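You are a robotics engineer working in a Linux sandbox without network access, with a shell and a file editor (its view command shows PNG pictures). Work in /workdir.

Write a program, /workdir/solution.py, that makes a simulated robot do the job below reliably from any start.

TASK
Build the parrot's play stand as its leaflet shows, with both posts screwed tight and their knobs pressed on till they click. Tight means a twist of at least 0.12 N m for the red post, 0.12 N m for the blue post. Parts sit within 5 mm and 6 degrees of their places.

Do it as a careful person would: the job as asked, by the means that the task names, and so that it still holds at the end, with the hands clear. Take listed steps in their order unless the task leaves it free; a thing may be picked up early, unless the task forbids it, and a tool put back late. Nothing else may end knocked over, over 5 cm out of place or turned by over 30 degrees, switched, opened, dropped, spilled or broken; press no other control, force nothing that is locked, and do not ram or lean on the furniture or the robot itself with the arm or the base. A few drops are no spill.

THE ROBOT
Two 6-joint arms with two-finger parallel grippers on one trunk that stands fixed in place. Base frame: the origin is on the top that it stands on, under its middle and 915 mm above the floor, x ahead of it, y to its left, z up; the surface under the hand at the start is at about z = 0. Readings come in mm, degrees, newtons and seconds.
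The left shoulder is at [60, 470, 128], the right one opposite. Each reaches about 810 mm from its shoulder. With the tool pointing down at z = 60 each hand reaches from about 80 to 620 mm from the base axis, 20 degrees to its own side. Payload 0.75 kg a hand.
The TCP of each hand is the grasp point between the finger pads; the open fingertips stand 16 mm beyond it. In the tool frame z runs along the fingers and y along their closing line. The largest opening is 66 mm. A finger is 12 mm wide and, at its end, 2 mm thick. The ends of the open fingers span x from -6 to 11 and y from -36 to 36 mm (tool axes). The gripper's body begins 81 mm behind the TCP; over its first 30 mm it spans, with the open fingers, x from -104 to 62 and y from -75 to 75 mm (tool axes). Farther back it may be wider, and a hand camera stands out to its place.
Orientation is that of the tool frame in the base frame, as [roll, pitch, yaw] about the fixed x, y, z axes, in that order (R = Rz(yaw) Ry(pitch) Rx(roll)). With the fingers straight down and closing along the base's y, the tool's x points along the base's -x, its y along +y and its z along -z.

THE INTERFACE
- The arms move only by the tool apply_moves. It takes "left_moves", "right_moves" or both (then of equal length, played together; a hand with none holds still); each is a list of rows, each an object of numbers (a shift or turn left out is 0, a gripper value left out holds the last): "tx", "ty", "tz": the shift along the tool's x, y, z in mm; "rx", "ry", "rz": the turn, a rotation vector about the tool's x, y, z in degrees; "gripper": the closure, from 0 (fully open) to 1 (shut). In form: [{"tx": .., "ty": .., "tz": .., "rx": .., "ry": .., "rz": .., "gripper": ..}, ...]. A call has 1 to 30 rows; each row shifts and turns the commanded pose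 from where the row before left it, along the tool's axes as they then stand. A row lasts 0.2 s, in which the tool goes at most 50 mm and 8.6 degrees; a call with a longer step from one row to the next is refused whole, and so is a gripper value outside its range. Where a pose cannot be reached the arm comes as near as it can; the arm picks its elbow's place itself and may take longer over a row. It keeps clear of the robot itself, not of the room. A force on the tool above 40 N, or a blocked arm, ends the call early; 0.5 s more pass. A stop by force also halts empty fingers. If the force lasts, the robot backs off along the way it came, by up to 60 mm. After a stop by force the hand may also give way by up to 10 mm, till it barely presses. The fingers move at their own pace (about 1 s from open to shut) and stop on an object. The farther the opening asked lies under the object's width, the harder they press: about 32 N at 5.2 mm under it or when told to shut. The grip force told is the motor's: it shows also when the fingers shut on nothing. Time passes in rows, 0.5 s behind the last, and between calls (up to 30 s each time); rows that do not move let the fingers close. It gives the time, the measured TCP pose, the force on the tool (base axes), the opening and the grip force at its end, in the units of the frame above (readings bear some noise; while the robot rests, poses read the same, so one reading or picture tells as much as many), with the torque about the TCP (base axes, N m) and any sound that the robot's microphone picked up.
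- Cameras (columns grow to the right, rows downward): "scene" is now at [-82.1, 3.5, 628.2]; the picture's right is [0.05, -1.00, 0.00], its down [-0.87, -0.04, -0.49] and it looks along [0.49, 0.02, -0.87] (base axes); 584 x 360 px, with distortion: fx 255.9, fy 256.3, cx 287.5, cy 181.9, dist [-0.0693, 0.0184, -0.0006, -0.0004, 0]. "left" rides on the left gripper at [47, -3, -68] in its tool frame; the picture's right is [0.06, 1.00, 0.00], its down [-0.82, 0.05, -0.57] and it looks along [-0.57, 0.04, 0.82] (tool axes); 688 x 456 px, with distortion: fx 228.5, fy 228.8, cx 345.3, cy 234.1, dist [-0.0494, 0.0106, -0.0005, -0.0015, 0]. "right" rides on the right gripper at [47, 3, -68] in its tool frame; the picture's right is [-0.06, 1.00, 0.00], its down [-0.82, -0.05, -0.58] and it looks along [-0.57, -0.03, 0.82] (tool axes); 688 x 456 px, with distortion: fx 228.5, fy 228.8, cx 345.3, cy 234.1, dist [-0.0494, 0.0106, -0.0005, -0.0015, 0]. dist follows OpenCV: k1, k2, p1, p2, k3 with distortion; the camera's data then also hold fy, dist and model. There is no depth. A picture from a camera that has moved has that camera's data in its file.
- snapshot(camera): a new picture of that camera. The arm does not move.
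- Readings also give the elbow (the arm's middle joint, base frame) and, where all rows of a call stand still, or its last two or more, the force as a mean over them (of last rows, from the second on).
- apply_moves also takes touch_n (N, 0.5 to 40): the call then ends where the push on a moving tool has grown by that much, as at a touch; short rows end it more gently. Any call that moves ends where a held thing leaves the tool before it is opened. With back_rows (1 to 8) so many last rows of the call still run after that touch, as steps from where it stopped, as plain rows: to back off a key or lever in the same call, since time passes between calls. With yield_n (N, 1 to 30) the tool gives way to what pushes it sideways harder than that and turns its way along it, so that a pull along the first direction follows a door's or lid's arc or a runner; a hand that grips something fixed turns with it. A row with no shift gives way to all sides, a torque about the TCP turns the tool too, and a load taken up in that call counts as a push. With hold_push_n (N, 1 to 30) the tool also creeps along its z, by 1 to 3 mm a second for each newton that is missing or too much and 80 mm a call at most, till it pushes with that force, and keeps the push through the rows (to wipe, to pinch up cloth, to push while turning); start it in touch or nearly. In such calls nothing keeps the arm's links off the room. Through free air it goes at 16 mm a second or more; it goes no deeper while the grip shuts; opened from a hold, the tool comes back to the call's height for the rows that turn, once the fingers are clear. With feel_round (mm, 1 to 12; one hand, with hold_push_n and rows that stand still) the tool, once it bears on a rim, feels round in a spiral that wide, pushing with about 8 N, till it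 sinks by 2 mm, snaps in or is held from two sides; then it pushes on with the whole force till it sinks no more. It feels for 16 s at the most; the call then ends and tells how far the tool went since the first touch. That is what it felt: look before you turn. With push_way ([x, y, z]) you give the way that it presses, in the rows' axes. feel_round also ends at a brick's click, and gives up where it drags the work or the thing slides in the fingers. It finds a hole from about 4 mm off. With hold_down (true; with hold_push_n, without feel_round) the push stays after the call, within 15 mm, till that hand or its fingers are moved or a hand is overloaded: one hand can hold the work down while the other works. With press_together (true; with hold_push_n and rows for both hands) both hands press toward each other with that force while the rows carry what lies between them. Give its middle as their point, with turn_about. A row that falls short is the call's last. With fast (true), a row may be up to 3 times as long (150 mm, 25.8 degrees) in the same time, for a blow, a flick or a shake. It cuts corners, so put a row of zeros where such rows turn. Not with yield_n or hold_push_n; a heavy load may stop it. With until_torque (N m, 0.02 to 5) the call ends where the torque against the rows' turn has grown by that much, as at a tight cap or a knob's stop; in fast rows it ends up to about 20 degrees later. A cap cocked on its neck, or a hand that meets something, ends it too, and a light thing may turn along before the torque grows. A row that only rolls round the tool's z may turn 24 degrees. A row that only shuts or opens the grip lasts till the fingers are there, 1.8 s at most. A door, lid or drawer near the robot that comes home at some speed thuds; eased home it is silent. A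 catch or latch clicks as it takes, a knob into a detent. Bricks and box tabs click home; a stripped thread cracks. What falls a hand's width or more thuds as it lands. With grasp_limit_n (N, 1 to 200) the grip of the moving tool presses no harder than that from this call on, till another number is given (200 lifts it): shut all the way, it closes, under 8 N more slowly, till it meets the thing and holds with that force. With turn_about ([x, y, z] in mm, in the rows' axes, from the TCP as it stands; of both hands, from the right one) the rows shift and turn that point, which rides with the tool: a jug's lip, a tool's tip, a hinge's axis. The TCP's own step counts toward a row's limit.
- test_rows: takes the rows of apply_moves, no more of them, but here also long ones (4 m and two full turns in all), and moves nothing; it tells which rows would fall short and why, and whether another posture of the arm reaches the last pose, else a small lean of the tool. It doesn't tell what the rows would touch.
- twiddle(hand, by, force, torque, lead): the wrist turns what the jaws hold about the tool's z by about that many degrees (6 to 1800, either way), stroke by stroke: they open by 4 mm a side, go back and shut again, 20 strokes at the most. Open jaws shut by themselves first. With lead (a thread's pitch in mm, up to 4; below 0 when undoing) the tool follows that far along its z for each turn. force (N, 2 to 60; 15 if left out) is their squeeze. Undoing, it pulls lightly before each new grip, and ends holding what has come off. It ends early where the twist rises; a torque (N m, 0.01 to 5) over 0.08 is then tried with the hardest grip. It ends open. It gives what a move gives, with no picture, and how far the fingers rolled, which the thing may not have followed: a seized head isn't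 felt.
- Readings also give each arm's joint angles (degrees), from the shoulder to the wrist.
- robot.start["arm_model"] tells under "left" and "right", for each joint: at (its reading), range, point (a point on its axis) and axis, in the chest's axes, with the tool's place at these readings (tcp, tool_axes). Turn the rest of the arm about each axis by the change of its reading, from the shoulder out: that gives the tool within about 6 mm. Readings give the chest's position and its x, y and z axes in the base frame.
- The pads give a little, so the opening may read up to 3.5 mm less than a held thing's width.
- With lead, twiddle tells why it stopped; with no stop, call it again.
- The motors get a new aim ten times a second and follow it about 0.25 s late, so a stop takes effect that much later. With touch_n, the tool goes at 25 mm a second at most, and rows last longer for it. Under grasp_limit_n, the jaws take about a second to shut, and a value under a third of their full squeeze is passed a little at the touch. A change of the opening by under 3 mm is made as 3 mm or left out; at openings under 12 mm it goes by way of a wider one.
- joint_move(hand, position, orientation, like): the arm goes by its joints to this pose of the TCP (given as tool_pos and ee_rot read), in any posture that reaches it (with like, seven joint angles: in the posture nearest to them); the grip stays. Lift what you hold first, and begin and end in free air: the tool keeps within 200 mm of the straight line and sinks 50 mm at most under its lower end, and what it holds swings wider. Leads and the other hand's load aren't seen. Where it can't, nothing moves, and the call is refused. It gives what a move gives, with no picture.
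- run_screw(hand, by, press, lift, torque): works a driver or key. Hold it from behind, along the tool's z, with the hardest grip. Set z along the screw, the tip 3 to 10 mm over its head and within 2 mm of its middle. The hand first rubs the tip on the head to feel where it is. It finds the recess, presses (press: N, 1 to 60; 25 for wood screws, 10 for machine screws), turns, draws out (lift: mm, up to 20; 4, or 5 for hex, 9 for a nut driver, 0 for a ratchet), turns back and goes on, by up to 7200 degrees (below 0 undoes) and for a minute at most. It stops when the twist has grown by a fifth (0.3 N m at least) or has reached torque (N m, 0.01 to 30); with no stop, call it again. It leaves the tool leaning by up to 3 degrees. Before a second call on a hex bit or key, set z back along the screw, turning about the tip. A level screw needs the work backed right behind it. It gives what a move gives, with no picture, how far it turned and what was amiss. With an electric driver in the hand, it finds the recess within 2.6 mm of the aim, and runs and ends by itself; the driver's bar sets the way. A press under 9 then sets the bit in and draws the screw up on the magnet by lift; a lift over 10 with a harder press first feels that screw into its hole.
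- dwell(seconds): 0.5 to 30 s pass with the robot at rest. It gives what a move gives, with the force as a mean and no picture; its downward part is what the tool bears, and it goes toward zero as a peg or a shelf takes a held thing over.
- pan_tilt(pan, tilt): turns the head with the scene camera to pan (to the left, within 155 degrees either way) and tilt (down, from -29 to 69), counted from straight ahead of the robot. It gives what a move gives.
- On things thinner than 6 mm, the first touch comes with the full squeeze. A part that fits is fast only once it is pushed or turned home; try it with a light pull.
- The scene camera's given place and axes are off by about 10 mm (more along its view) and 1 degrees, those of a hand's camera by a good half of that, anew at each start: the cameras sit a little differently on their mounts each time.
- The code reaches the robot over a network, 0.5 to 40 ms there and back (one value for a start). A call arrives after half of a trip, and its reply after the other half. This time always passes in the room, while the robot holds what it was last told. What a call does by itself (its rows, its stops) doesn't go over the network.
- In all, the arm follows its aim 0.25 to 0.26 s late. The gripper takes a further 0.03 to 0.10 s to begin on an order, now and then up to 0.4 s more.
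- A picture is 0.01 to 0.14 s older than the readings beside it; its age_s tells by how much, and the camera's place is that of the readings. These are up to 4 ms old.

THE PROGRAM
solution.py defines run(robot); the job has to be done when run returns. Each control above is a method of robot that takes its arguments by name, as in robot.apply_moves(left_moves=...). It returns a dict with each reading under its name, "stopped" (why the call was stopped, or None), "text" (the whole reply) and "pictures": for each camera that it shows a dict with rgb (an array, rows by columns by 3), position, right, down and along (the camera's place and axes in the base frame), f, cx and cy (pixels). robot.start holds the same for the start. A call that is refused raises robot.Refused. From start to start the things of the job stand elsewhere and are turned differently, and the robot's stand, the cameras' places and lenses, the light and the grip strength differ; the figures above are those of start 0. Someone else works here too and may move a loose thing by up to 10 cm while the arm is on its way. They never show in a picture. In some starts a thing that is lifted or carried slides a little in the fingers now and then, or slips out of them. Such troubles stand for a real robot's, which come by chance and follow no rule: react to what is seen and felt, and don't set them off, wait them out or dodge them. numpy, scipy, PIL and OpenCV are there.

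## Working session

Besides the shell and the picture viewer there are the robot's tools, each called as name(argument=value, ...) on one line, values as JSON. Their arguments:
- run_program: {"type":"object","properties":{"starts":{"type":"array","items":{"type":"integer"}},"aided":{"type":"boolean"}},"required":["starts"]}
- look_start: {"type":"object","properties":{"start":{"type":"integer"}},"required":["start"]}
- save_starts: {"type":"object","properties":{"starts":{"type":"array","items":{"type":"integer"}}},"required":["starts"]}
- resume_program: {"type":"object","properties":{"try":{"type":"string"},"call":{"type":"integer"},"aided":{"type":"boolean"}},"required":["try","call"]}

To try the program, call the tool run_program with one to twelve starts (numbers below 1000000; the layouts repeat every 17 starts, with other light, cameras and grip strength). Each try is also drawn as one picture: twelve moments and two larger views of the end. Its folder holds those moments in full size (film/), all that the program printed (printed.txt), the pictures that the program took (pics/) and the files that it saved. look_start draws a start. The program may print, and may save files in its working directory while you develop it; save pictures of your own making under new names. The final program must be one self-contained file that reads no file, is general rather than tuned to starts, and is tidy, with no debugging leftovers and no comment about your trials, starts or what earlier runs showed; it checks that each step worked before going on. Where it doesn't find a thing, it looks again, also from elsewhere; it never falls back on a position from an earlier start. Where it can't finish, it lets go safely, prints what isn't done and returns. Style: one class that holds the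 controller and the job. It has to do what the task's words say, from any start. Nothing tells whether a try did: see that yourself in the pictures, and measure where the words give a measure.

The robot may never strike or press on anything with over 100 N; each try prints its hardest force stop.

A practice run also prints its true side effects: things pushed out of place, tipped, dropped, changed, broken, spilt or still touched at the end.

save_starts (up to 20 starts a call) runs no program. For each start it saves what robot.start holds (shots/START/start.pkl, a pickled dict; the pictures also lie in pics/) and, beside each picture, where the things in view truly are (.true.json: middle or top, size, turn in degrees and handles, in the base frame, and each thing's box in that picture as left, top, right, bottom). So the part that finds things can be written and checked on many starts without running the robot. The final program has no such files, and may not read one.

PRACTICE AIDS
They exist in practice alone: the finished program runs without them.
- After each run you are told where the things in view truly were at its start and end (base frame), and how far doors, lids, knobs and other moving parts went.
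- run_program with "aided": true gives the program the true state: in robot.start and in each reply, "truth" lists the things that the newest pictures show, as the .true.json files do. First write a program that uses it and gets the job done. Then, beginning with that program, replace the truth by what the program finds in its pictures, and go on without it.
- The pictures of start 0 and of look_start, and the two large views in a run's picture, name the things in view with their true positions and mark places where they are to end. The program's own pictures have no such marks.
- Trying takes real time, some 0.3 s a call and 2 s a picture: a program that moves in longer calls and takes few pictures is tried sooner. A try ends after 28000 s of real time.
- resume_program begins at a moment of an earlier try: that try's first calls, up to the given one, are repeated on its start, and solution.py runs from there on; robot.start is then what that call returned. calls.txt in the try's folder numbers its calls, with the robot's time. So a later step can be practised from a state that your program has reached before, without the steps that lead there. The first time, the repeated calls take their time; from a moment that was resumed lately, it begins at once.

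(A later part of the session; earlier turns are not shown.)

```bash
cd /workdir; cat src/j_job.py
```

```text
    # ------------------------------------------------------------ screwing

    def roll(self, arm, by, pace=23.0, **options):
        """Turns the last joint alone, and tells why it stopped early if it did."""
        count = min(int(abs(by) / pace) + 1, 30)
        arm.aim = arm.aim @ about(2, by)
        amiss = self.note(self.robot.apply_moves(**{arm.hand + '_moves': [{'rz': by / count}] * count}, **options))
        if amiss:
            self.guess_aim(arm)
        return amiss

    def twist(self, arm, post, by, pace, torque):
        """Grips the post from above and turns it; tells whether the twist rose by torque."""
        def grasp():
            tool = self.where(arm.tool)
            return pose(apply(self.where(post), SCREW_HOLD[:3, 3]), align(tool[:3, 2], -Z) @ tool[:3, :3])

        self.steer(arm, arm.tool, grasp, 1.2)
        self.grip(arm, 0, grasp_limit_n=200)
        if not -6 < arm.opening - post.style.width < 3:
            raise Trouble(f'the fingers have missed the {post.name}')
        before = arm.q[5]
        stopped = self.roll(arm, by, pace, until_torque=torque)
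        self.report('twist', torque, arm.q[5] - before, self.reading[arm.hand + '_torque'][2], bool(stopped), gap(post.seat, post.place)[2])
        self.grip(arm, 40)
        self.loosen(post, (0.1, 0.1, 1.5, 0.3, 0.3, 0))
        self.loosen(self.base, (1.5, 1.5, 0, 0, 0, 0.7))
        if stopped and 'torque' not in stopped and 'left the tool' not in stopped:
            raise Trouble(stopped)
        return bool(stopped) and 'torque' in stopped

    def screw(self, post):
        """Screws a post that stands in its hole down till it is tight."""
        def height():
            return gap(post.seat, post.place)[2]

        rise = gap(self.seat_of(post), self.where(post))[2]
        self.put(post, shifted(post.seat, rise * Z), (0.3, 0.3, 1.5, 0.5, 0.5, 0), self.base)
        held = ANY_YAW @ SCREW_HOLD
        ways = np.vstack([np.stack([held @ pose(away), held], 1) for away in (-88 * Z, 40 * X - 25 * Z, -40 * X - 25 * Z)])
        costs = {hand: self.rate(arm, self.where(post) @ ways, 40)[0] for hand, arm in self.arms.items()}
        arm = self.arms[min(HANDS, key=lambda hand: costs[hand].min())]
        near, on = ways[costs[arm.hand].argmin()]
        if costs[arm.hand].min() == np.inf:
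            raise Trouble(f'no hand can turn the {post.name}')
        self.report('screw', arm.hand, costs[arm.hand].min(), near[:3, 3])
        self.park(self.other(arm))
        arm.closure = 1 - 40 / OPEN
        self.reach(arm, self.where(post) @ near)
        self.steer(arm, arm.tool, lambda: self.where(post) @ near, 4.0, 2)
        self.glide(arm, self.where(post) @ on, 8.0)
        for stroke in range(8):
            self.expect_free(self.roll(arm, -150 - arm.q[5]))
            if self.twist(arm, post, 300, 23 if height() > 3 else 10, 0.1):
                self.expect_free(self.roll(arm, np.clip(arm.q[5], -150, 90) - arm.q[5] - 1))
                post.fast = (self.twist(arm, post, 28, 4, 0.17) or self.twist(arm, post, 22, 4, 0.13)) and height() < 2
                if post.fast:
                    break
        self.look(arm.hand)
        self.report('height', gap(post.seat, post.place))
        self.expect_free(self.roll(arm, self.joints_to(arm, self.where(post) @ on)[5] - self.posture(arm)[5]))
        self.glide(arm, self.where(post) @ near)
        if not post.fast:
            raise Trouble(f'the {post.name} does not get tight')

    # ------------------------------------------------------------ pressing

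    def bear(self, arm, force):
        """Makes the tool push down with about that force, by commanding each joint as far as it will trail."""
        tool, points, axes = links(arm.hand, arm.q)
        load = burdens(arm.hand, arm.q)
        extra = (cross(apply(tool, 16 * Z) - points, -force / 1000 * Z) * axes).sum(1)
        lead = np.clip(extra / 0.5, -1, 1)
        aim = links(arm.hand, arm.q + (arm.trail * np.c_[load - extra, lead, lead * np.abs(load - extra)]).sum(1))[0]
        return self.command(arm, [*between(arm.aim, aim, 3), aim, aim])

    def press(self, knob):
        """Presses a knob that stands on its pin down with the fingertips, till it clicks."""
        def over(height):
            return shifted(pose(self.where(knob)[:3, 3]) @ tool, height * Z)

        tools = np.array([hold_at(27 * Z, lean, depth=16) @ pose(-min(lean / 2.5, 4) * X) for lean in (0, 10, 20, 30)])
        tools = (ANY_YAW @ tools[:, None]).reshape(-1, 4, 4)
        ways = np.stack([shifted(tools, self.where(knob)[:3, 3] + height * Z) for height in (25, 4)], 1)
        costs = {hand: self.rate(arm, ways, 8)[0] + angle_between(tools[:, :3, 2], -Z) / 12 for hand, arm in self.arms.items()}
        arm = self.arms[min(HANDS, key=lambda hand: costs[hand].min())]
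        tool = tools[costs[arm.hand].argmin()]
        if costs[arm.hand].min() == np.inf:
            raise Trouble(f'no hand can press the {knob.name}')
        self.report('press', arm.hand, costs[arm.hand].min(), angle_between(tool[:3, 2], -Z))
        self.park(self.other(arm))
        self.grip(arm, 8)
        self.reach(arm, over(25))
        self.steer(arm, arm.tool, lambda: over(25), 4.0, 1)
        self.glide(arm, over(6), 5.0)
        self.steer(arm, arm.tool, lambda: over(5), 1.2)
        self.glide(arm, over(-3), 3.0, free=False)
        for force in (10, 17, 24, 30, 36):
            if self.clicked or self.bear(arm, force):
                break
            self.report('bear', force, self.reading[arm.hand + '_contact_force'], gap(over(0), self.where(arm.tool)))
        knob.fast = self.clicked
        self.glide(arm, over(25), 5.0, free=False)
        self.loosen(knob, (0.5, 0.5, 2, 0, 0, 0))
        self.loosen(self.base, (1.5, 1.5, 0, 0, 0, 0.7))
        self.look(arm.hand)
        self.report('knob at', gap(knob.seat, knob.place))
        if not knob.fast:
            raise Trouble(f'the {knob.name} does not click')

    # ------------------------------------------------------------ the job

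    def draw_back(self, arm):
        """Gets a hand clear of whatever it is close to, with what it holds."""
        clearance = self.clearances(arm, self.posture(arm)).min()
        if arm.held:
            now = self.offsets(arm, arm.held, self.seat_of(arm.held))
            over_seat = length(gap(self.seat_of(arm.held), self.where(arm.held))[:2]) < 15
            self.lift(arm, max(25 * (clearance < 12), over_seat * (arm.held.style.rise - now.height)))
        elif clearance < 12:
            self.grip(arm, arm.opening + 17 * (arm.closure > 0.95))
            for distance in (70, 35):
                if self.reaches(arm, self.where(arm.tool) @ pose(-distance * Z)):
                    return self.back_off(arm, distance)

    def confirm(self, thing):
        """Makes sure where a thing is: by a look at where it was, or else by a search."""
        if not (thing.found and self.is_there(thing)):
            self.search(thing, apply(self.where(thing), thing.form.middle)[:2])

    def recover(self, thing, regrip):
        """Gets the hands clear after trouble with a part, and makes sure where things are."""
        self.watching = False
        for arm in self.arms.values():
            self.draw_back(arm)
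        self.confirm(self.base)
        if not self.holder(thing):
            self.confirm(thing)
        elif regrip:
            self.put_aside(self.holder(thing))

    def check_on_parts(self, arm=None):
        """Looks over the loose things from the head, and from a hand over those near it.

        It goes to see any that do not show where they were, and tells whether one has been moved.
        """
        shares, moved = {}, False
        for name, reach in [('scene', np.inf)] + ([(arm.hand, 300)] if arm else []):
            eye = self.look(name).pose[:3, 3]
            self.report(name, ' '.join('%s:%d/%d' % (t.name[0] + t.name.split()[-1][0], 100 * t.share, t.shown) for t in self.known() if t.parent is None))
            for thing in self.known():
                if thing.parent is None and thing.shown > 12 and length(self.where(thing)[:3, 3] - eye) < reach:
                    shares[thing.name] = max(thing.share, shares.get(thing.name, 0))
        for thing in [self.things[name] for name, share in shares.items() if share < 0.3]:
            before = self.where(thing)
            with suppress(Trouble):
                self.confirm(thing)
            self.report('DOUBT', thing.name, shares[thing.name], thing.found, gap(before, self.where(thing)))
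            moved |= not thing.found or length(gap(before, self.where(thing))[:3]) > 6
        return moved

    def install(self, thing, attempt):
        """Puts a part in its place and makes it fast; at every second new attempt it is taken afresh."""
        if attempt or not thing.found:
            self.recover(thing, regrip=attempt % 2 == 0)
        if not self.is_seated(thing):
            if not self.holder(thing):
                self.check_on_parts()
                if not thing.found:
                    raise Trouble(f'the {thing.name} is gone')
                self.fetch(thing)
            self.clicked = False
            self.bring(self.holder(thing))
        if not thing.fast:
            (self.screw if thing.kind == 'post' else self.press)(thing)
        if thing.kind != 'post':
            self.put(thing, thing.seat, np.full(6, 0.7), self.base)
        self.checkpoint('DONE ' + thing.name)

    def do_step(self, things):
        """Installs the parts of one step of the leaflet, starting over after each trouble.

        A part that no hand can take waits for the others, which may be in its way.
        """
        queue = [(thing, 0) for thing in things]
        while queue:
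            thing, attempt = queue.pop(0)
            try:
                self.install(thing, attempt)
            except (Trouble, self.robot.Refused) as trouble:
                print(f'Trouble with the {thing.name}: {trouble}')
                self.report('TROUBLE', trouble)
                self.checkpoint('trouble')
                if attempt < 5:
                    queue.insert(len(queue) if isinstance(trouble, Blocked) else 0, (thing, attempt + 1))
                elif not self.is_seated(thing):
                    raise Trouble(f'the {thing.name} could not be put in its place')

    def do_steps(self):
        for _, things in groupby(self.left_to_do(), lambda thing: thing.kind):
            self.do_step(things)

    def inspect(self):
        """Looks the stand over with both hands; a part that does not show in its place even from nearby counts as lost."""
        shares = {}
        for arm in self.arms.values():
            self.park(self.other(arm))
            picture = self.view(arm, self.where(self.base)[:2, 3], 450)
            if picture:
                self.look(arm.hand, picture)
                for thing in self.known():
                    if thing.shown > 15:
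                        shares[thing.name] = max(thing.share, shares.get(thing.name, 0))
        self.report('inspect', {name: round(float(share), 2) for name, share in shares.items()})
        for name, share in shares.items():
            self.things[name].found = share > 0.25 or self.is_there(self.things[name])

    def left_to_do(self):
        return [thing for thing in map(self.things.get, seats()) if not (self.is_seated(thing) and thing.fast)]

    def build(self):
        self.survey()
        self.checkpoint('survey')
        self.do_steps()
        self.inspect()
        self.do_steps()

    def finish(self):
        """Leaves nothing in the hands, takes them out of the way and says what is not done."""
        for arm in self.arms.values():
            try:
                self.draw_back(arm)
                if arm.held:
                    self.put_aside(arm)
                self.park(arm)
            except (Trouble, self.robot.Refused) as trouble:
                print(trouble)
        names = [thing.name for thing in self.left_to_do()]
        print('Not done: ' + ', '.join(names) if names else 'The play stand is built.')

    def run(self):
        try:
            self.build()
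        except (Trouble, self.robot.Refused) as trouble:
            print(f'Giving up: {trouble}')
        self.finish()
```

```bash
cd /workdir; cat src/i_handling.py
```

```text
    # ------------------------------------------------------------ steering by sight

    def other(self, arm):
        return self.arms[HANDS[arm.hand == 'left']]

    def tool_for(self, arm, node, place):
        return place if node is arm.tool else place @ inverse(node.place)

    def look_both(self, arm):
        """Looks with a hand's camera, and with the other one if it is watching; each thing keeps its better match."""
        self.look(arm.hand)
        if self.watching:
            matches = [(thing.share, thing.shown) for thing in self.known()]
            self.look(self.other(arm).hand)
            for thing, match in zip(self.known(), matches):
                thing.share, thing.shown = max(match, (thing.share, thing.shown), key=lambda match: match[0] * min(match[1], 15))

    def after_contact(self, arm):
        self.loosen(self.base, (0.5, 0.5, 0, 0, 0, 0.2))
        self.allow_slip(arm, 0.7)
        self.look_both(arm)

    def offsets(self, arm, node, goal, landing=False):
        """How a node, the tool or what it holds, lies to a goal.

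        errors holds the sideways misses of its two ends, its tilt and its height, and rates how each joint changes
        them.  With landing, the misses and the tilt are those that it would have if the shoulder alone lowered it there.
        """
        place, slopes = self.locate(node)
        joints, misses = slopes[:, arm.at[:6]], apply(place, node.ends) - apply(goal, node.ends)
        shifts = np.array([joints[:3] + cross(joints[3:].T, end).T for end in apply(place, node.ends)])
        both = np.c_[np.r_[misses[:, :2].ravel(), gap(goal, place)[3:5], misses[:, 2].mean()],
                     np.vstack([*shifts[:, :2], joints[3:5], shifts[:, 2].mean(0)])]
        if landing:
            both[:6] -= np.outer(both[:6, 2], both[6] / both[6, 2])
        return Record(errors=both[:, 0], rates=both[:, 1:], aside=sideways(both[:, 0]), tilt=length(both[4:6, 0]),
                      height=both[6, 0], lowest=misses[:, 2].min(), highest=misses[:, 2].max())

    def approach(self, arm, node, goal, now, height, leave):
        """Takes a step toward a pose so high over the goal: by the wrist if that will do, else by the whole arm."""
        errors = now.errors - height * np.eye(7)[6]
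        if now.aside > 45 or now.tilt > 30:
            raise Trouble(f'the {arm.hand} hand is far from where it should be')
        change = trim(errors, now.rates, WRIST)
        if abs((errors + now.rates @ change)[6]) > leave:
            change = trim(errors, now.rates, WRIST + SHOULDER_JOINT)
        rest = errors + now.rates @ change
        if now.aside < 6 and abs(errors[6]) < 12 and sideways(rest) < 0.4 and length(rest[4:6]) < 1.4:
            self.creep(arm, change)
        else:
            self.glide(arm, self.tool_for(arm, node, shifted(goal, height * Z)), 6.0)

    def steer(self, arm, node, goal, within, tries=3, looked=False, target=None):
        """Brings a node to the pose that goal() gives, with a look before each step; a target has to stay in its place."""
        for attempt in range(tries + 3):
            if attempt or not looked:
                self.look(arm.hand)
            if target and target.share < 0.3 and target.shown > 15:
                raise Trouble(f'the {target.name} is not where it was')
            now, leave = self.offsets(arm, node, goal()), max(within, 1.8)
            self.report('  miss', now.errors, now.aside)
            spare = 2.0 * max(attempt - tries + 1, 0)
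            if now.aside < within + spare and max(abs(now.height), now.tilt) < leave + spare:
                return
            self.approach(arm, node, goal(), now, 0, leave - 0.5)
        raise Trouble(f'the {arm.hand} hand does not get where it should')

    def reach(self, arm, tool):
        q = self.joints_to(arm, tool)
        if leeway(q - arm.errors[:6]) < -2.5:
            raise Trouble(f'the {arm.hand} arm cannot reach')
        self.travel(arm, q)

    def back_off(self, arm, distance):
        self.glide(arm, self.where(arm.tool) @ pose(-distance * Z))

    def lift(self, arm, height):
        """Raises the tool straight up, or by the shoulder alone where the arm is too far stretched for that."""
        tool = shifted(self.where(arm.tool), height * Z)
        if self.reaches(arm, tool):
            self.glide(arm, tool, 10.0, free=False)
        else:
            self.creep(arm, height / self.offsets(arm, arm.tool, tool).rates[6, 1] * SHOULDER_JOINT, free=False)

    # ------------------------------------------------------------ taking and leaving

    def descents(self, thing, tools, rise):
        """The ways of the tool that lower a part from so high to where the tool has these poses, and back off from it."""
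        led = shifted(tools[..., None, :, :], np.linspace(rise, 0, int(rise / 45) + 2)[:, None] * Z)
        return np.concatenate([led, led[..., -1:, :, :] @ pose(-thing.style.back * Z)], -3)

    def rate_descents(self, arm, thing, tools, rise):
        return self.rate(arm, self.descents(thing, tools, rise), thing.style.width + 15)[0]

    def choose(self, thing, start, end, rise):
        """The best way to take a part at start, given that it is to be lowered to end from so high."""
        best, style = Record(cost=np.inf), thing.style
        holds = style.turns @ style.holds[:, None]
        taken = start @ holds
        for arm in self.arms.values():
            costs, _ = self.rate(arm, np.stack([taken @ pose(-style.back * Z), taken, shifted(taken, 30 * Z)], 2), style.opening)
            usable = np.flatnonzero(costs.min(1) < np.inf)
            for kind, onward in zip(usable, self.rate_descents(arm, thing, end @ holds[usable], rise)):
                cost = style.costs[kind] + costs[kind].min() + onward.min()
                if cost < best.cost:
                    best = Record(cost=cost, arm=arm, hold=style.holds[kind], turn=style.turns[costs[kind].argmin()])
        return best

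    def check_hold(self, arm):
        """Looks at the held part, which may have slid down between the fingers by more than a look would follow."""
        thing, held, picture = arm.held, arm.held.place, self.take_picture(arm.hand)
        self.allow_slip(arm, 1)
        self.look(arm.hand, picture)
        before, down = self.memory(), -self.where(arm.tool)[2, :3] * [1, 0, 1]
        best = Record(merit=(2 * thing.share - 0.92) * thing.shown + 4, belief=before, match=(thing.share, thing.shown))
        self.report('  slide', 0, best.merit, thing.share, thing.shown)
        for slide in (7, 14, 22, 30):
            self.put(thing, shifted(held, slide * down), np.full(6, 0.5), arm.tool)
            self.covariance[np.ix_(thing.at[:3], thing.at[:3])] += np.outer(4 * down, 4 * down)
            self.allow_slip(arm, 2)
            self.study(arm.camera, picture, [thing], self.other_arms(arm.hand))
            merit = (2 * thing.share - 1) * thing.shown
            self.report('  slide', slide, merit, thing.share, thing.shown)
            if merit > best.merit and thing.share > 0.6:
                best = Record(merit=merit, belief=self.memory(), match=(thing.share, thing.shown))
            self.recall(before)
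        self.recall(best.belief)
        thing.share, thing.shown = best.match

    def take(self, thing, way):
        """Picks a part up."""
        def hold(back=0.0):
            return self.where(thing) @ way.turn @ way.hold @ pose(-back * Z)

        def come_over(height):
            self.park(self.other(arm))
            arm.closure = 1 - style.opening / OPEN
            self.reach(arm, shifted(hold(style.back), height * Z))

        arm, style, heights = way.arm, thing.style, np.array([45, 30, 15, 0])
        come_over(heights[(self.rate(arm, shifted(hold(style.back), heights[:, None] * Z)[:, None], style.opening)[0] < np.inf).argmax()])
        if self.check_on_parts(arm):
            raise Trouble('a part has been moved')
        come_over(0)
        self.loosen(thing, (1.5, 1.5, 0, 0, 0, turnable(thing.form, thing.place)))
        picture = self.look(arm.hand)
        self.report('at hand', thing.share, thing.shown)
        if thing.share < 0.65 and self.has_moved(arm.hand, picture, thing) or thing.share < 0.4:
            raise Trouble(f'the {thing.name} is not where it was')
        self.steer(arm, arm.tool, lambda: hold(style.back), 2.5, 2, looked=True, target=thing)
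        self.glide(arm, hold(), 8.0)
        self.steer(arm, arm.tool, hold, 1.5, 2, target=thing)
        self.grip(arm, 0, grasp_limit_n=200)
        self.report('gripped', thing.name, arm.opening, self.reading[arm.hand + '_finger_force'])
        if not -6 < arm.opening - style.width < 3:
            raise Trouble(f'the fingers have missed the {thing.name}')
        start = self.where(thing) @ way.turn
        self.put(thing, inverse(self.where(arm.tool)) @ start, np.full(6, 1.2), arm.tool)
        arm.held, arm.grasped = thing, arm.opening
        self.lift(arm, 30)
        self.check_hold(arm)
        self.report('in hand', gap(inverse(way.hold), thing.place))
        risen = self.offsets(arm, thing, start)
        if risen.highest < 6:
            self.let_go(arm, start, (3, 3, 0.7, 0.5, 0.5, 3 * turnable(thing.form, start)))
            raise Trouble(f'the {thing.name} has slid back to where it was')
        if risen.lowest < 22:
            self.lift(arm, 35 - risen.lowest)

    def carry(self, arm, ends, rise):
        """Takes the held part to so high over the best of these poses, and tells which that is."""
        thing = arm.held
        for attempt in range(3):
            held = thing.place
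            tools = ends @ inverse(held)
            costs = self.rate_descents(arm, thing, tools, rise)
            if costs.min() == np.inf:
                raise Trouble(f'the {thing.name} cannot be put there as it is held')
            self.reach(arm, shifted(tools[costs.argmin()], rise * Z))
            self.check_hold(arm)
            self.report('slid', gap(held, thing.place), thing.share, thing.shown)
            if length(gap(held, thing.place).reshape(2, 3)).max() < 7:
                break
        return costs.argmin()

    def let_go(self, arm, place, spreads, parent=None):
        """Opens the fingers round the held part, which should come to rest at that place, backs off and looks at it."""
        thing, arm.held = arm.held, None
        self.put(thing, place, spreads, parent)
        self.grip(arm, thing.style.width + 15)
        self.back_off(arm, thing.style.back)
        self.look_both(arm)

    def free_spots(self, thing):
        """Lists of poses at which a part could rest: on the base, and then on the bare table between the arms."""
        lies = thing.form.lies[0][None] if thing.kind != 'post' else about(2, np.arange(0, 360, 45.0)) @ thing.form.lies[1]
        others = [other for other in self.known() if other is not thing and other is not self.base]
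        spots = (self.where(self.base) @ pose(lattice([0], (-70, -30), [BASE_TOP]))[:, None] @ lies).reshape(-1, 4, 4)
        yield [spot for spot in spots if self.room(moved_spheres(spot, thing.form.beads), others).min() > 15 and thing.kind != 'post']
        for arm in self.arms.values():
            self.park(arm)
        picture = self.look('scene')
        xs, ys = np.arange(20.0, 520, 4), np.arange(-260.0, 260, 4)
        pixels = pixels_of(picture, lattice(xs, ys, [0])).reshape(len(xs), len(ys), 2)
        light, strength = [cv2.medianBlur(sample(image, pixels), 5) for image in (picture.light, picture.strength)]
        bare = (light > np.percentile(light, 85) - 0.17) & (strength < 0.11) & in_view(picture, pixels)
        room = 4 * cv2.distanceTransform(np.pad(bare, 1).astype(np.uint8), cv2.DIST_L2, 5)[1:-1, 1:-1]
        spots = (pose(lattice(xs[::4], ys[::4], [0]))[:, None] @ lies).reshape(-1, 4, 4)
        beads = moved_spheres(spots, thing.form.beads)
        spots = spots[(sample(room, (beads[..., 1::-1] - [ys[0], xs[0]]) / 4) > beads[..., 3] + 8).all(1)]
        yield spots[np.argsort(np.max([length(spots[:, :3, 3] - shoulder) for shoulder in SHOULDERS.values()], 0))][:40]

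    def hand_over(self, thing, worth):
        """Sets a part down at a spot from where it can be taken to its seat, if both ways cost less than it is worth."""
        best = (worth, None, None)
        for spots in self.free_spots(thing):
            for spot in spots:
                onward = self.choose(thing, spot, self.seat_of(thing), thing.style.rise)
                way = self.choose(thing, self.where(thing), spot, 25) if onward.cost < best[0] else onward
                if way.cost + onward.cost < best[0]:
                    best = (way.cost + onward.cost, way, spot)
            if best[1]:
                break
        _, way, spot = best
        if way:
            self.report('hand over', best[0], spot[:3, 3], way.arm.hand)
            self.take(thing, way)
            self.set_down(way.arm, spot[None])

    def set_down(self, arm, spots):
        """Leaves the held part at the best of these spots, from as low as the hand can get with it."""
        thing = arm.held
        ends = (np.asarray(spots)[:, None] @ thing.style.turns).reshape(-1, 4, 4)
        fall = next((fall for fall in (0, 4, 7, 14, 23, 33) if
                     self.rate_descents(arm, thing, self.tool_for(arm, thing, shifted(ends, fall * Z)), 25).min() < 6 + fall / 4), 33)
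        spot = ends[self.carry(arm, shifted(ends, fall * Z), 25)]
        self.steer(arm, thing, lambda: shifted(spot, (15 + fall) * Z), 4.0, 1)
        spot = pose(np.r_[self.where(thing)[:2, 3], spot[2, 3]], spot[:3, :3])
        self.glide(arm, self.tool_for(arm, thing, shifted(spot, (fall - 2) * Z)), 4.0, free=False)
        self.let_go(arm, spot, (3, 3, 0.7, 0.3, 0.3, 3 * turnable(thing.form, spot)))

    def put_aside(self, arm):
        """Leaves the held part at any free spot."""
        for spots in self.free_spots(arm.held):
            try:
                if len(spots):
                    return self.set_down(arm, spots)
            except Trouble:
                if not arm.held:
                    raise
        raise Trouble(f'there is no room to put the {arm.held.name} down')

    # ------------------------------------------------------------ fitting

    def seat_of(self, thing):
        return self.where(self.base) @ thing.seat

    def is_seated(self, thing):
        """Whether a part is believed to rest at its seat, fast or not."""
        if not thing.found or self.holder(thing):
            return False
        place = inverse(self.seat_of(thing)) @ self.where(thing)
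        ends = apply(place, thing.ends)
        misses = min(ends - thing.ends, ends[::-1] - thing.ends, key=lambda misses: length(misses).max())
        upright = angle_between(place[:3, 2], Z) <= thing.style.tilt
        return upright and length(misses[:, :2]).max() < 5 and -9 < misses[:, 2].min() and misses[:, 2].max() < thing.style.rest + 4

    def hover(self, arm, goal, within):
        """Brings the held part just over goal(), to where it is about to land on it."""
        for attempt in range(8):
            now = self.offsets(arm, arm.held, goal(), landing=True)
            self.report('  aim', now.errors, now.aside)
            if now.aside < within + 0.9 and now.tilt < 1.6 and 0.7 < now.lowest and now.height < 11 or attempt == 7:
                return now
            self.approach(arm, arm.held, goal(), now, 4.5 + now.height - now.lowest, 2.5)
            self.look_both(arm)

    def work_in(self, arm, goal, depth, rubs=RUBS):
        """Rubs the held part about on what it bears on till it has sunk so far under goal(); tells whether it did.

        Each rub aims so far short along the part's x, and swings it so far along its x, along its y and about its z.
        A part that has begun to sink is pushed on instead.
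        """
        rubs, pushes = list(rubs), 2
        while True:
            self.after_contact(arm)
            now = self.offsets(arm, arm.held, goal(0))
            self.report('rim', now.errors, now.highest)
            sinking = pushes > 0 and now.height < -1.7 and now.highest < -0.6
            if now.highest < -depth or not (rubs or sinking) or now.aside > 7 or now.tilt > 5:
                return now.highest < -depth
            rub, pushes = RUBS[0] if sinking else rubs.pop(0), pushes - sinking
            aim = goal(rub[0])
            now = self.offsets(arm, arm.held, aim)
            across = unit(np.cross(Z, np.diff(apply(aim, arm.held.ends), axis=0)[0]))[:2]
            swings = np.array([np.tile(aim[:2, 0], 2), np.tile(aim[:2, 1], 2), np.r_[across, -across]]) * np.c_[list(rub[1:])]
            steps = [trim(np.r_[errors, 0, 0, 0], now.rates, WRIST, level=True) for errors in (now.errors[:4], *swings)]
            down = (1.8 if sinking else 0.9) + max(now.lowest, 0)
            self.wiggle(arm, steps[0] - down / now.rates[6, 1] * SHOULDER_JOINT, np.array(steps[1:]))

    def pass_rim(self, arm, seat, rim, within):
        """Lowers the held part past a rim; seat(height) gives its pose that high over its seat."""
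        def goal(short):
            return shifted(seat(rim), aside) @ pose(-short * np.sign(cant) * X) @ about(1, cant)

        thing, style = arm.held, arm.held.style
        cants = style.cant * np.array(BOTH)
        cant = cants[self.rate(arm, (seat(rim) @ about(1, cants) @ inverse(thing.place))[:, None], arm.opening)[0].argmin()]
        drift = np.zeros(3)
        for attempt in range(7):
            aside = 0.35 * np.sqrt(attempt) * turn(137 * attempt * Z) @ X - drift
            now = self.hover(arm, lambda: goal(style.rubs[0][0]), within)
            change = trim(np.r_[now.errors[:6], 0], now.rates, WRIST)
            self.creep(arm, change - (now.highest + now.rates[6] @ change + 3.5) / now.rates[6, 1] * SHOULDER_JOINT, free=False)
            if self.work_in(arm, goal, 2.2, style.rubs):
                return
            now = self.offsets(arm, thing, seat(rim))
            drift[:2] = np.clip(0.5 * drift[:2] + 0.25 * (now.errors[:2] + now.errors[2:4]), -1.2, 1.2)
            self.lift(arm, 6 - min(now.lowest, 0))
            self.after_contact(arm)
            if self.rate_descents(arm, thing, self.tool_for(arm, thing, seat(0))[None], rim)[0] == np.inf:
                raise Trouble(f'the {thing.name} has turned too far in the fingers')
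        raise Trouble(f'the {thing.name} does not go in')

    def fetch(self, thing):
        """Takes a part so that it can be brought to its seat, by way of the other hand if need be."""
        for attempt in range(2):
            way = self.choose(thing, self.where(thing), self.seat_of(thing), thing.style.rise)
            if way.cost < (np.inf if attempt else 8):
                self.report('way', thing.name, way.cost, way.arm.hand, way.hold[:3, 3])
                return self.take(thing, way)
            if not attempt:
                self.hand_over(thing, way.cost - 2)
        raise Blocked(f'no hand can take the {thing.name} to its place')

    def bring(self, arm):
        """Takes the held part to its seat and leaves it there."""
        thing, style = arm.held, arm.held.style
        spin = style.turns[self.carry(arm, self.seat_of(thing) @ style.turns, style.rise)]

        def seat(height):
            return shifted(self.seat_of(thing) @ spin, height * Z)

        self.checkpoint('hover')
        way = self.descents(thing, self.tool_for(arm, thing, seat(0)), style.rise)
        self.watching = style.within[-1] < 1 and self.watch(self.other(arm), apply(seat(style.rims[-1] + 3), style.ends), way)
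        self.look_both(arm)
        if self.base.share < 0.3 and self.base.shown > 40:
            self.base.found = False
            raise Trouble('the base is not where it was')
        for rim, within in zip(style.rims, style.within):
            self.pass_rim(arm, seat, rim, within)
        low = style.rest + style.fall
        for height in np.linspace(rim - 5, low - 2.5, int(rim / 45) + 2)[1:]:
            self.glide(arm, self.tool_for(arm, thing, seat(height)), 5.0, free=False)
            if height > low:
                self.after_contact(arm)
        if not self.work_in(arm, lambda short: seat(low + 3), 0):
            raise Trouble(f'the {thing.name} does not go all the way down')
        place = thing.seat if style.fall else inverse(self.where(self.base)) @ self.where(thing)
        self.let_go(arm, place, np.full(6, 0.8 if style.fall else 1.5), self.base)
        self.watching = False
        self.report('left at', gap(seat(0), self.where(thing)), thing.share, thing.shown)
        if not self.is_seated(thing) or thing.share < 0.35 and thing.shown > 15:
            raise Trouble(f'the {thing.name} has not stayed in its place')
```

```bash
cd /workdir; cat src/c_parts.py src/e_arm.py src/h_survey.py
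```

```text
# ---------------------------------------------------------------- the kit

TRAY_FLOOR, TRAY_RIM, BASE_TOP = 5.0, 13.0, 26.0
POST_X, POST_Y, STUD, SHOULDER, POST_LENGTH = 108.0, 72.0, 14.0, 174.0, 205.0
SLOT_X, SLOT_Y, SLOT_DEPTH = 45.0, -30.0, 16.0
CUP_X, CUP_Y = 102.4, -54.9
STAIRS = [(-52.5 + 35 * k, 50.0 + 28 * k) for k in range(4)]  # middle and top of each step of a ladder side
NOTCH_DEPTH, PEG = 12.0, 4.4
BOTH = (-1, 1)


def base_shape():
    edges = [prism(rectangle(-140, 140, -110, 110, 0), BASE_TOP * Z, 'wood', 5.0)]
    probes = [(lattice((-125, -65, -20, 20, 65, 125), (-98, -5, 25), [BASE_TOP]), 'wood', 1.0),
              (spokes(24) * [190, 160, 0] + BASE_TOP * Z, 'wood', -0.3)]
    for sign, hue in zip(BOTH, ('red', 'blue')):
        disc = np.array([sign * POST_X, POST_Y, BASE_TOP])
        edges += [circle(disc, Z, 28.7, hue, True),
                  outline(rectangle(sign * SLOT_X - 4.35, sign * SLOT_X + 4.35, SLOT_Y - 70.4, SLOT_Y + 70.4, BASE_TOP),
                          Z, 'dark', True)]
        probes += [(disc + 21 * spokes(8), hue, 1.0), (disc + 37 * spokes(8), hue, -0.5)]
    return shape(edges, solids=[box(-140, 140, -110, 110, 0, BASE_TOP),
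                                *[drum(29, BASE_TOP, BASE_TOP + 8.5, sign * CUP_X, CUP_Y) for sign in BOTH]],
                 probes=probes, period=360)


def post_shape(hue):
    """The origin is the tip of the threaded stud."""
    heights = np.linspace(35, 165, 6)
    return shape([circle(SHOULDER * Z, Z, 11, hue), circle(STUD * Z, -Z, 11, hue), circle(POST_LENGTH * Z, Z, 5, 'wood')],
                 [rod((STUD + 8) * Z, SHOULDER * Z, 11, hue), rod(SHOULDER * Z, (POST_LENGTH - 1) * Z, 5, 'wood')],
                 solids=[drum(3, 0, STUD), drum(11, STUD, SHOULDER), drum(5, SHOULDER, POST_LENGTH)],
                 probes=[(lattice((-4, 4), (-4, 4), heights), hue, 1.0), (lattice((-14, 14), (-14, 14), heights), hue, -0.4),
                         (lattice([0], [0], (0, 200)), hue, -0.3), (lattice([0], [0], (182, 190, 198)), 'wood', 0.1)],
                 rest=3.0, falls=[pose((-94, 0, 11)) @ about(1, 90)])


def ring_shape(hue):
    edges = [circle(13.7 * Z, Z, 12, hue, side=-1)]
    for top, way in ((16, Z), (0, -Z)):
        edges += [circle(top * Z - 2.3 * way, way, 24, hue, bevel=(1, 0)), circle(top * Z, way, 21.7, hue, bevel=(0, 1))]
    return shape(edges, [rod(2 * Z, 14 * Z, 24, hue)], solids=[drum(6, 0.5, 15.5, *17.5 * way[:2]) for way in spokes(12)],
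                 probes=[(18 * spokes(12) + 14 * Z, hue, 1.0), (35 * spokes(12) + 9 * Z, hue, -0.7)])


def knob_shape(hue):
    return shape(ball=(11.9 * Z, 15.7, hue), solids=[drum(14.5, 6.5, 17.5), drum(10.5, 0, 23.5)],
                 probes=[(9 * spokes(8) + 12 * Z, hue, 1.0), (25 * spokes(12) + 12 * Z, hue, -2.0)])


def perch_shape():
    ends = [(sign * POST_X - 12, sign * POST_X + 12) for sign in BOTH]
    along = np.linspace(-114, 114, 14)
    return shape([*[prism(rectangle(*end, -12, 12, 0), 18 * Z, 'wood') for end in ends],
                  *[circle(np.array([sign * POST_X, 0, 18]), Z, 5.5, 'dark', True, step=2) for sign in BOTH]],
                 [rod((-96, 0, 9), (96, 0, 9), 9, 'wood')],
                 solids=[box(-96, 96, -9, 9, 0, 18, 0), *[box(*end, -12, 12, 0, 18) for end in ends]],
                 probes=[(lattice(along, (-4, 4), [10]), 'wood', 1.0), (lattice(along, (-19, 19), [10]), 'wood', -1.0),
                         (lattice((-130, 130), [0], [10]), 'wood', -0.3)], period=180)


def side_shape():
    """A ladder side stands across x, with its tall end toward +y."""
    corners, solids, inside, outside = [(-70, 0), (70, 0)], [], [], [(0, -80, 25), (0, 80, 25), (0, 80, 105)]
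    for middle, top in STAIRS[::-1]:
        floor = top - NOTCH_DEPTH
        corners += [(middle + 17.5, top), (middle + 5.1, top), (middle + 5.1, floor), (middle - 5.1, floor),
                    (middle - 5.1, top), (middle - 17.5, top)]
        solids += [box(-4, 4, middle - 17.5, middle + 17.5, 0, floor), box(-4, 4, middle - 17.5, middle - 5.1, floor - 5, top),
                   box(-4, 4, middle + 5.1, middle + 17.5, floor - 5, top)]
        inside += [(0, middle + shift, height) for shift in (-11, 11) for height in (15, top - 5)]
        outside += [(0, middle - 5, top + 15), (-12, middle, 0), (12, middle, 0)]
    edges = prism([(-4, y, z) for y, z in corners], 8 * X, 'orange')
    return shape([edges[(edges[:, 2] > 12) | (np.abs(edges[:, 1]) > 45)]], solids=solids, period=360,
                 probes=[(np.array(inside, float), 'orange', 1.0), (np.array(outside, float), 'orange', -0.8)])


def rung_shape():
    """The origin is the middle of the rung, which lies along x."""
    along = np.linspace(-35, 35, 6)
    return shape([circle(sign * end * X, sign * X, radius, 'wood', step=2) for sign in BOTH for end, radius in ((39, 7.5), (55, PEG))],
                 [rod(-39 * X, 39 * X, 7.5, 'wood'), *[rod(sign * 39 * X, sign * 55 * X, PEG, 'wood') for sign in BOTH]],
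                 solids=[box(-39, 39, -7.5, 7.5, -7.5, 7.5, 0), box(-55, 55, -PEG, PEG, -PEG, PEG, 0)],
                 probes=[(lattice(along, (-3, 3), [0]), 'wood', 0.75), (lattice((-49, 49), [0], [0]), 'wood', 0.25),
                         (lattice(along, (-15, 15), [0]), 'wood', -1.0), (lattice((-64, 64), [0], [0]), 'wood', -0.5)],
                 period=180, rest=7.3)


def cup_shape():
    return shape([circle(35 * Z, Z, 27.1, 'steel', True)], well=(circle(1.5 * Z, Z, 20.75, 'steel'), 24.5, 35),
                 solids=[drum(23.3, 0, 17), drum(26.5, 17, 34.5)],
                 probes=[(27.5 * way[None] + 35 * Z, 'rim %d' % (k % 12), 1 / 24) for k, way in enumerate(spokes(24))])


HOLDERS = {'post': shape(solids=[drum(13, -3, STUD)]), 'side': shape(solids=[box(-9, 9, -42, 42, 0, 12)])}  # fixed to the trays


def finger_shape(opening):
    """The edges of the fingers that their own camera sees, in the tool's frame."""
    lines = (((7, 0, 16), (-2.4, 0, 15.9), (0, -1, 0.3)), ((-2.4, 0, 15.9), (-28.86, 7.25, -55), (-0.3, -1, 0)),
             ((7.84, 2.43, 14), (15.29, 19.91, -25), (1, 1, 0)))
    return shape([line((a + opening / 2 * Y) * [1, sign, 1], (b + opening / 2 * Y) * [1, sign, 1], (0.3, 0, -1),
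                       np.multiply(out, [1, sign, 1]), 'finger', True, 2.0) for a, b, out in lines for sign in BOTH])


def kit():
    """The shape of each thing by its name, in the order in which they are best searched for."""
    return {'base': base_shape(), 'red post': post_shape('red'), 'blue post': post_shape('blue'),
            'red knob': knob_shape('red'), 'blue knob': knob_shape('blue'),
            'yellow ring': ring_shape('yellow'), 'green ring': ring_shape('green'), 'perch': perch_shape(),
            **{f'side {k}': side_shape() for k in (1, 2)}, **{f'rung {k}': rung_shape() for k in (1, 2, 3, 4)},
            **{f'cup {k}': cup_shape() for k in (1, 2)}}


# ---------------------------------------------------------------- the arms

HANDS = ('left', 'right')
SHOULDERS = {'left': np.array([60.0, 470.0, 128.0]), 'right': np.array([60.0, -470.0, 128.0])}
MIRROR = {'left': np.array([-1, 1, 1, -1, 1, -1]), 'right': np.ones(6)}
UPPER_ARM, ELBOW_BEND, FOREARM, HAND = 305.94, 11.31, 300.0, 200.0
JOINT_LOW, JOINT_HIGH = np.array([-120, -95, 25, -165, -98, -168]), np.array([120, 64, 168, 165, 122, 168])
DOWN = about(1, 180.0)
OPEN = 66.0
LEVERS = np.array([8.0, 8.0, 6.5, 3.5, 4.0, 1.8])  # about how far each joint moves the gripper, per degree
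# How far each joint trails its command: per N m that it bears, by friction, and by friction per N m.
TRAIL = np.array([[0, -0.155, -0.13, -0.3, -0.3, 0], [0.27, 0.15, 0.28, 0.12, 0.1, 0.24], [0, 0.07, 0.03, 0, 0, 0]]).T
TRAIL_SPREAD = np.array([[0, 0.03, 0.03, 0.15, 0.15, 0], [0.08, 0.1, 0.1, 0.04, 0.05, 0.08], [0, 0.01, 0.01, 0, 0, 0]]).T


def joints_of(reading, hand):
    return np.delete(np.array(reading[hand + '_joint angles'], float), 2) * MIRROR[hand]


def links(hand, q):
    """The tool's pose, and a point and the axis of each joint.  Joint angles are counted alike for both arms."""
    base = pose(SHOULDERS[hand]) @ about(2, q[..., 0])
    elbow = base @ about(1, q[..., 1] + ELBOW_BEND) @ pose(UPPER_ARM * Z) @ about(1, q[..., 2] - ELBOW_BEND)
    wrist = elbow @ pose(FOREARM * Z) @ about(2, q[..., 3])
    tool = wrist @ about(1, q[..., 4]) @ about(2, q[..., 5]) @ pose(HAND * Z)
    return (tool, np.stack([t[..., :3, 3] for t in (base, base, elbow, wrist, wrist, wrist)], -2),
            np.stack([t[..., :3, k] for t, k in zip((base, base, elbow, wrist, wrist, tool), (2, 1, 1, 2, 1, 2))], -2))


def joints_for(hand, tool, near=np.zeros(6)):
    """The joint angles for a pose of the tool, with the forearm's roll nearest to that of near; NaN out of reach."""
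    wrist = tool[..., :3, 3] - HAND * tool[..., :3, 2] - SHOULDERS[hand]
    out, up, span = length(wrist[..., :2]), wrist[..., 2], length(wrist)
    span = np.where((span > 60) & (span < UPPER_ARM + FOREARM), span, np.nan)
    upper = np.arctan2(out, up) - np.arccos((span ** 2 + UPPER_ARM ** 2 - FOREARM ** 2) / (2 * span * UPPER_ARM))
    fore = np.degrees(np.arctan2(out - UPPER_ARM * np.sin(upper), up - UPPER_ARM * np.cos(upper)))
    q1, q2 = np.degrees(np.arctan2(wrist[..., 1], wrist[..., 0])), np.degrees(upper) - ELBOW_BEND
    rest = about(1, -fore) @ about(2, -q1) @ tool
    q4, q5, q6 = np.degrees([np.arctan2(rest[..., 1, 2], rest[..., 0, 2]), np.arccos(np.clip(rest[..., 2, 2], -1, 1)),
                             np.arctan2(rest[..., 2, 1], -rest[..., 2, 0])])
    flip = np.abs(wrap(q4 - near[..., 3])) > 90
    return np.stack([q1, q2, fore - q2, wrap(q4 + 180 * flip), np.where(flip, -q5, q5), wrap(q6 + 180 * flip)], -1)


def leeway(q):
    """How far the nearest joint is from the end of its useful range; the wrist also keeps off the shoulder's axis."""
    out = UPPER_ARM * np.sin(np.radians(q[..., 1] + ELBOW_BEND)) + FOREARM * np.sin(np.radians(q[..., 1] + q[..., 2]))
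    return np.nan_to_num(np.minimum(np.minimum(q - JOINT_LOW, JOINT_HIGH - q).min(-1), (out - 70) / 3), nan=-99)


def joint_way(a, b, count):
    """Postures from a to b, along which the forearm does not roll while the wrist is nearly straight."""
    q = np.linspace(a, b, count)
    shares = np.cumsum(np.r_[0, np.clip(np.abs(q[1:, 4] + q[:-1, 4]) / 30 - 0.5, 1e-6, 1)])
    q[:, 3] = a[3] + (b[3] - a[3]) * shares / shares[-1]
    return q


def burdens(hand, q):
    """The torque of the arm's own weight on each joint, in N m."""
    tool, points, axes = links(hand, q)
    centres = np.array([points[1:3].mean(0), points[2:4].mean(0), apply(tool, (-10, 0, -120))])
    weights = np.array([[8, 7.5, 9]] * 2 + [[0, 7.5, 9]] + [[0, 0, 9]] * 3) / 1000
    return (cross(((centres - points[:, None]) * weights[..., None]).sum(1), -Z) * axes).sum(1)


# Spheres (x, y, z, radius) in the tool's frame: a shut finger, from its tip up, and the gripper's body.
FINGER = np.array([(2.7 + x * (11 - 0.34 * z - radius) + 0.03 * (z - 16), 1.2 - 0.1 * z + radius, z, radius)
                   for z, radius in ((14.3, 1.7), (8, 3), (0, 4.5), (-11, 6.5), (-25, 9), (-45, 12)) for x in BOTH]
                  + [(7 * x, 18, -68, 13) for x in BOTH])
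GRIPPER = np.vstack([*[beads(solid, 17) for solid in (box(-19, 19, -80, 80, -106, -73), box(-42, 25, -20, 20, -138, -88),
                                                       box(-40, 40, -40, 40, -175, -130))],
                     [(53, 0, -84, 11), (48, 0, -76, 9), (36, 0, -88, 7)],
                     [(x, y, z, 15) for x, z in ((-94, -111), (-76, -120), (-56, -124)) for y in (-18, 0, 18)]])
FOOT = np.array([(0, 0, 0, 27), (0, 0, -128, 67)])  # added to the sphere at the shoulder, these give its housing and its foot
TIPS, FINGERS, LIMBS = 12, 2 * len(FINGER), 16  # how many of an arm's spheres, counted from the front or the back


def arm_spheres(hand, q, opening):
    """Spheres that fill the arm."""
    tool, points, _ = links(hand, q)
    fingers = ((FINGER + [0, opening / 2, 0, 0])[:, None] * [[1, 1, 1, 1], [1, -1, 1, 1]]).reshape(-1, 4)
    shares = np.linspace(0, 1, LIMBS // 2)[:, None]
    limbs = np.concatenate([points[..., k, None, :] * (1 - shares) + points[..., k + 1, None, :] * shares for k in (1, 2)], -2)
    return np.concatenate([moved_spheres(tool, np.vstack([fingers, GRIPPER])),
                           np.concatenate([limbs, np.full(limbs.shape[:-1] + (1,), 48.0)], -1)], -2)


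# ---------------------------------------------------------------- where each part belongs, and ways to hold it

def seats():
    """Where each part belongs, in the frame of the base and in the order of the leaflet."""
    foot, shoulder = BASE_TOP - SLOT_DEPTH, BASE_TOP - STUD + SHOULDER
    return {'red post': flat(-POST_X, POST_Y, BASE_TOP - STUD), 'blue post': flat(POST_X, POST_Y, BASE_TOP - STUD),
            'yellow ring': flat(-POST_X, POST_Y, BASE_TOP), 'green ring': flat(POST_X, POST_Y, BASE_TOP),
            'perch': flat(0, POST_Y, shoulder),
            'red knob': flat(-POST_X, POST_Y, shoulder + 18), 'blue knob': flat(POST_X, POST_Y, shoulder + 18),
            'side 1': flat(-SLOT_X, SLOT_Y, foot), 'side 2': flat(SLOT_X, SLOT_Y, foot),
            **{f'rung {k + 1}': flat(0, SLOT_Y + middle, foot + top - NOTCH_DEPTH + PEG) for k, (middle, top) in enumerate(STAIRS)},
            'cup 1': flat(-CUP_X, CUP_Y, BASE_TOP), 'cup 2': flat(CUP_X, CUP_Y, BASE_TOP)}


def hold_at(point, lean=0.0, yaw=0.0, depth=0.0, roll=0.0):
    """A tool pose whose pads close on the point, depth beyond the TCP; it leans with its camera's side down."""
    return pose(point) @ about(0, roll) @ about(2, yaw) @ about(1, -lean) @ DOWN @ pose((-2.5, 0, -depth))


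RUBS = [(0, 1.2, 1.2, 1.2)] * 3


def style(width, opening, turns, holds, rims, within, ends=(0, 0, 0), rest=0.0, fall=0.0, tilt=6.0, back=35.0, cant=0.0, rubs=RUBS):
    """How a part is handled.

    holds are pairs of a tool pose and a cost, and turns are those that leave the part as it was.  On its way down to
    its seat the part has to pass rims at the given heights, with its ends (this point and the opposite one) aimed
    within so much.  It comes to rest at a height of rest, leaning by less than tilt, and may be left to fall the last
    bit.  A cant about its y makes one edge of its foot dip in first.
    """
    return Record(width=width, opening=opening, turns=turns, rims=rims, within=within, rest=rest, fall=fall, tilt=tilt,
                  back=back, cant=cant, rubs=rubs, rise=rims[0] + 15, ends=np.outer(BOTH, ends),
                  holds=np.array([hold for hold, _ in holds]), costs=np.array([cost for _, cost in holds]))


ANY_YAW, EITHER_WAY = about(2, np.arange(0, 360, 15.0)), about(2, np.array([0.0, 180.0]))
STYLES = {
    'post': style(22, 50, ANY_YAW, [(hold_at(height * Z, lean, depth=depth), abs(height - 52) / 12 + abs(lean - 56) / 40 + depth / 4)
                                    for height in (52, 64, 76, 100) for lean in (56, 68, 80) for depth in (2, 9)],
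                  [STUD], [0.35], rest=6.5),
    'ring': style(48, OPEN, ANY_YAW, [(hold_at(9.5 * Z, 52, depth=10), 0)], [POST_LENGTH - STUD, SHOULDER - STUD], [3, 0.6], fall=6),
    'perch': style(18, 26, EITHER_WAY, [(hold_at((x, 0, 9), lean, 0, 9, roll), abs(x) / 30 + abs(lean) / 50 + abs(roll) / 25)
                                        for x in (0, -25, 25) for lean in (0, -20, 20, 35, 48) for roll in (0, -12, 12, -22, 22)],
                   [POST_LENGTH - SHOULDER], [0.6], POST_X * X),
    'knob': style(31, 52, ANY_YAW, [(hold_at(12.5 * Z, lean, depth=9), abs(lean - 20) / 30) for lean in (0, 20, 35, 50, 60)], [13], [0.5], rest=2),
    'side': style(8, 32, np.eye(4)[None], [(hold_at((0, y, z), lean, yaw), abs(y - 10) / 30 + abs(z - 72) / 40 + abs(lean) / 120)
                                           for y, z in ((17, 72), (17, 85), (0, 65), (0, 72), (-15, 55)) for yaw in (-90, 90)
                                           for lean in (0, -15, 15, -30, 30, 45)], [SLOT_DEPTH], [0.7], 70 * Y, back=60, cant=10,
                  rubs=[(2.6, 0, 1.8, 0), (-0.3, 1.1, 0, 0.8), (-0.3, 1.2, 1.2, 1.2)]),
    'rung': style(15, 36, (EITHER_WAY[:, None] @ about(0, np.arange(-50, 51, 10.0))).reshape(-1, 4, 4),
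                  [(hold_at((0, 0, 0), lean, depth=10), abs(lean) / 30) for lean in (0, -15, 15, 30)], [NOTCH_DEPTH + 2], [1.0], SLOT_X * X, tilt=180),
    'cup': style(55, OPEN, ANY_YAW, [(hold_at(33 * Z, lean, depth=2), abs(lean) / 30) for lean in (0, 15, 30, 45, 60)], [8.5], [1.0], tilt=3.5)}
SCREW_HOLD = pose((SHOULDER - 32) * Z) @ DOWN


def sideways(errors):
    """The worse of the sideways misses of two ends."""
    return length(errors[:4].reshape(2, 2)).max()


def trim(errors, rates, joints, level=False):
    """The small turn of some joints that best undoes the sideways misses of two ends, a tilt and a height."""
    weights = 1 / np.array([0.3, 0.3, 0.3, 0.3, 0.7, 0.7, 0.4 if level else 1.5])
    rates = rates * joints * weights[:, None]
    return -np.linalg.solve(rates.T @ rates + 0.4 * np.eye(6), rates.T @ (errors * weights))

    # ------------------------------------------------------------ finding the parts

    def survey(self):
        """Finds every part, and learns how each arm and camera lies to its readings."""
        for arm in self.arms.values():
            self.park(arm)
        picture = self.take_picture('scene')
        self.find('scene', picture, self.base)
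        for name, thing in self.things.items():
            if name.split()[0] in HUES:
                self.find('scene', picture, thing)
        for hand, spots in SURVEY_SPOTS.items():
            match = 0
            for spot in spots:
                picture = self.view(self.arms[hand], spot)
                if picture and spot is spots[0]:
                    self.find(hand, picture, self.base, afresh=not self.base.found)
                if picture:
                    self.look(hand, picture)
                    match = max(match, self.base.share)
                    for thing in self.things.values():
                        if not thing.found and thing is not self.base:
                            self.find(hand, picture, thing, area_around(spot))
            self.park(self.arms[hand])
            if match < 0.3 and not self.arms[hand].calibrated:
                raise Trouble(f'the {hand} camera shows neither the base nor its own fingers clearly')
        for thing in self.things.values():
            if not thing.found:
                with suppress(Trouble):
                    self.search(thing, WORK_AREA.mean(0))
            thing.home = self.where(thing)
        self.surveying = False

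    def look_at(self, spot, distance=370.0):
        """Looks down on a spot with each free hand that can, the nearer one first; yields the hand and its picture."""
        for hand in sorted(HANDS, key=lambda hand: length(SHOULDERS[hand][:2] - spot)):
            if not self.arms[hand].held:
                self.park(self.other(self.arms[hand]))
                picture = self.view(self.arms[hand], spot, distance)
                if picture:
                    yield hand, self.look(hand, picture)

    def is_there(self, thing):
        """Tells whether a close look shows a thing where it is believed to be."""
        self.loosen(thing, (1.5, 1.5, 0, 0, 0, turnable(thing.form, thing.place)))
        distance = 370 if self.surveying else 230 + thing.form.radius
        for hand, picture in self.look_at(apply(self.where(thing), thing.form.middle)[:2], distance):
            if thing.share > 0.55 and thing.shown > 10:
                return True
        return False

    def search(self, thing, around):
        """Looks for a thing, standing or fallen: around a spot, from the head, and then ever farther from the spot."""
        def views():
            for hand, picture in self.look_at(around):
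                yield hand, picture, area_around(around)
            for arm in self.arms.values():
                self.park(arm)
            yield 'scene', self.look('scene'), WORK_AREA
            grid = lattice((100, 350), np.arange(-500, 501, 200), [0])[:, :2]
            for spot in grid[np.argsort(length(grid - around))]:
                for hand, picture in islice(self.look_at(spot), 1):
                    yield hand, picture, area_around(spot)

        thing.found = False
        for name, picture, area in views():
            thing.found = self.find(name, picture, thing, area, anyhow=not self.surveying) and self.is_there(thing)
            if thing.found:
                return
        raise Trouble(f'the {thing.name} is nowhere to be seen')
```

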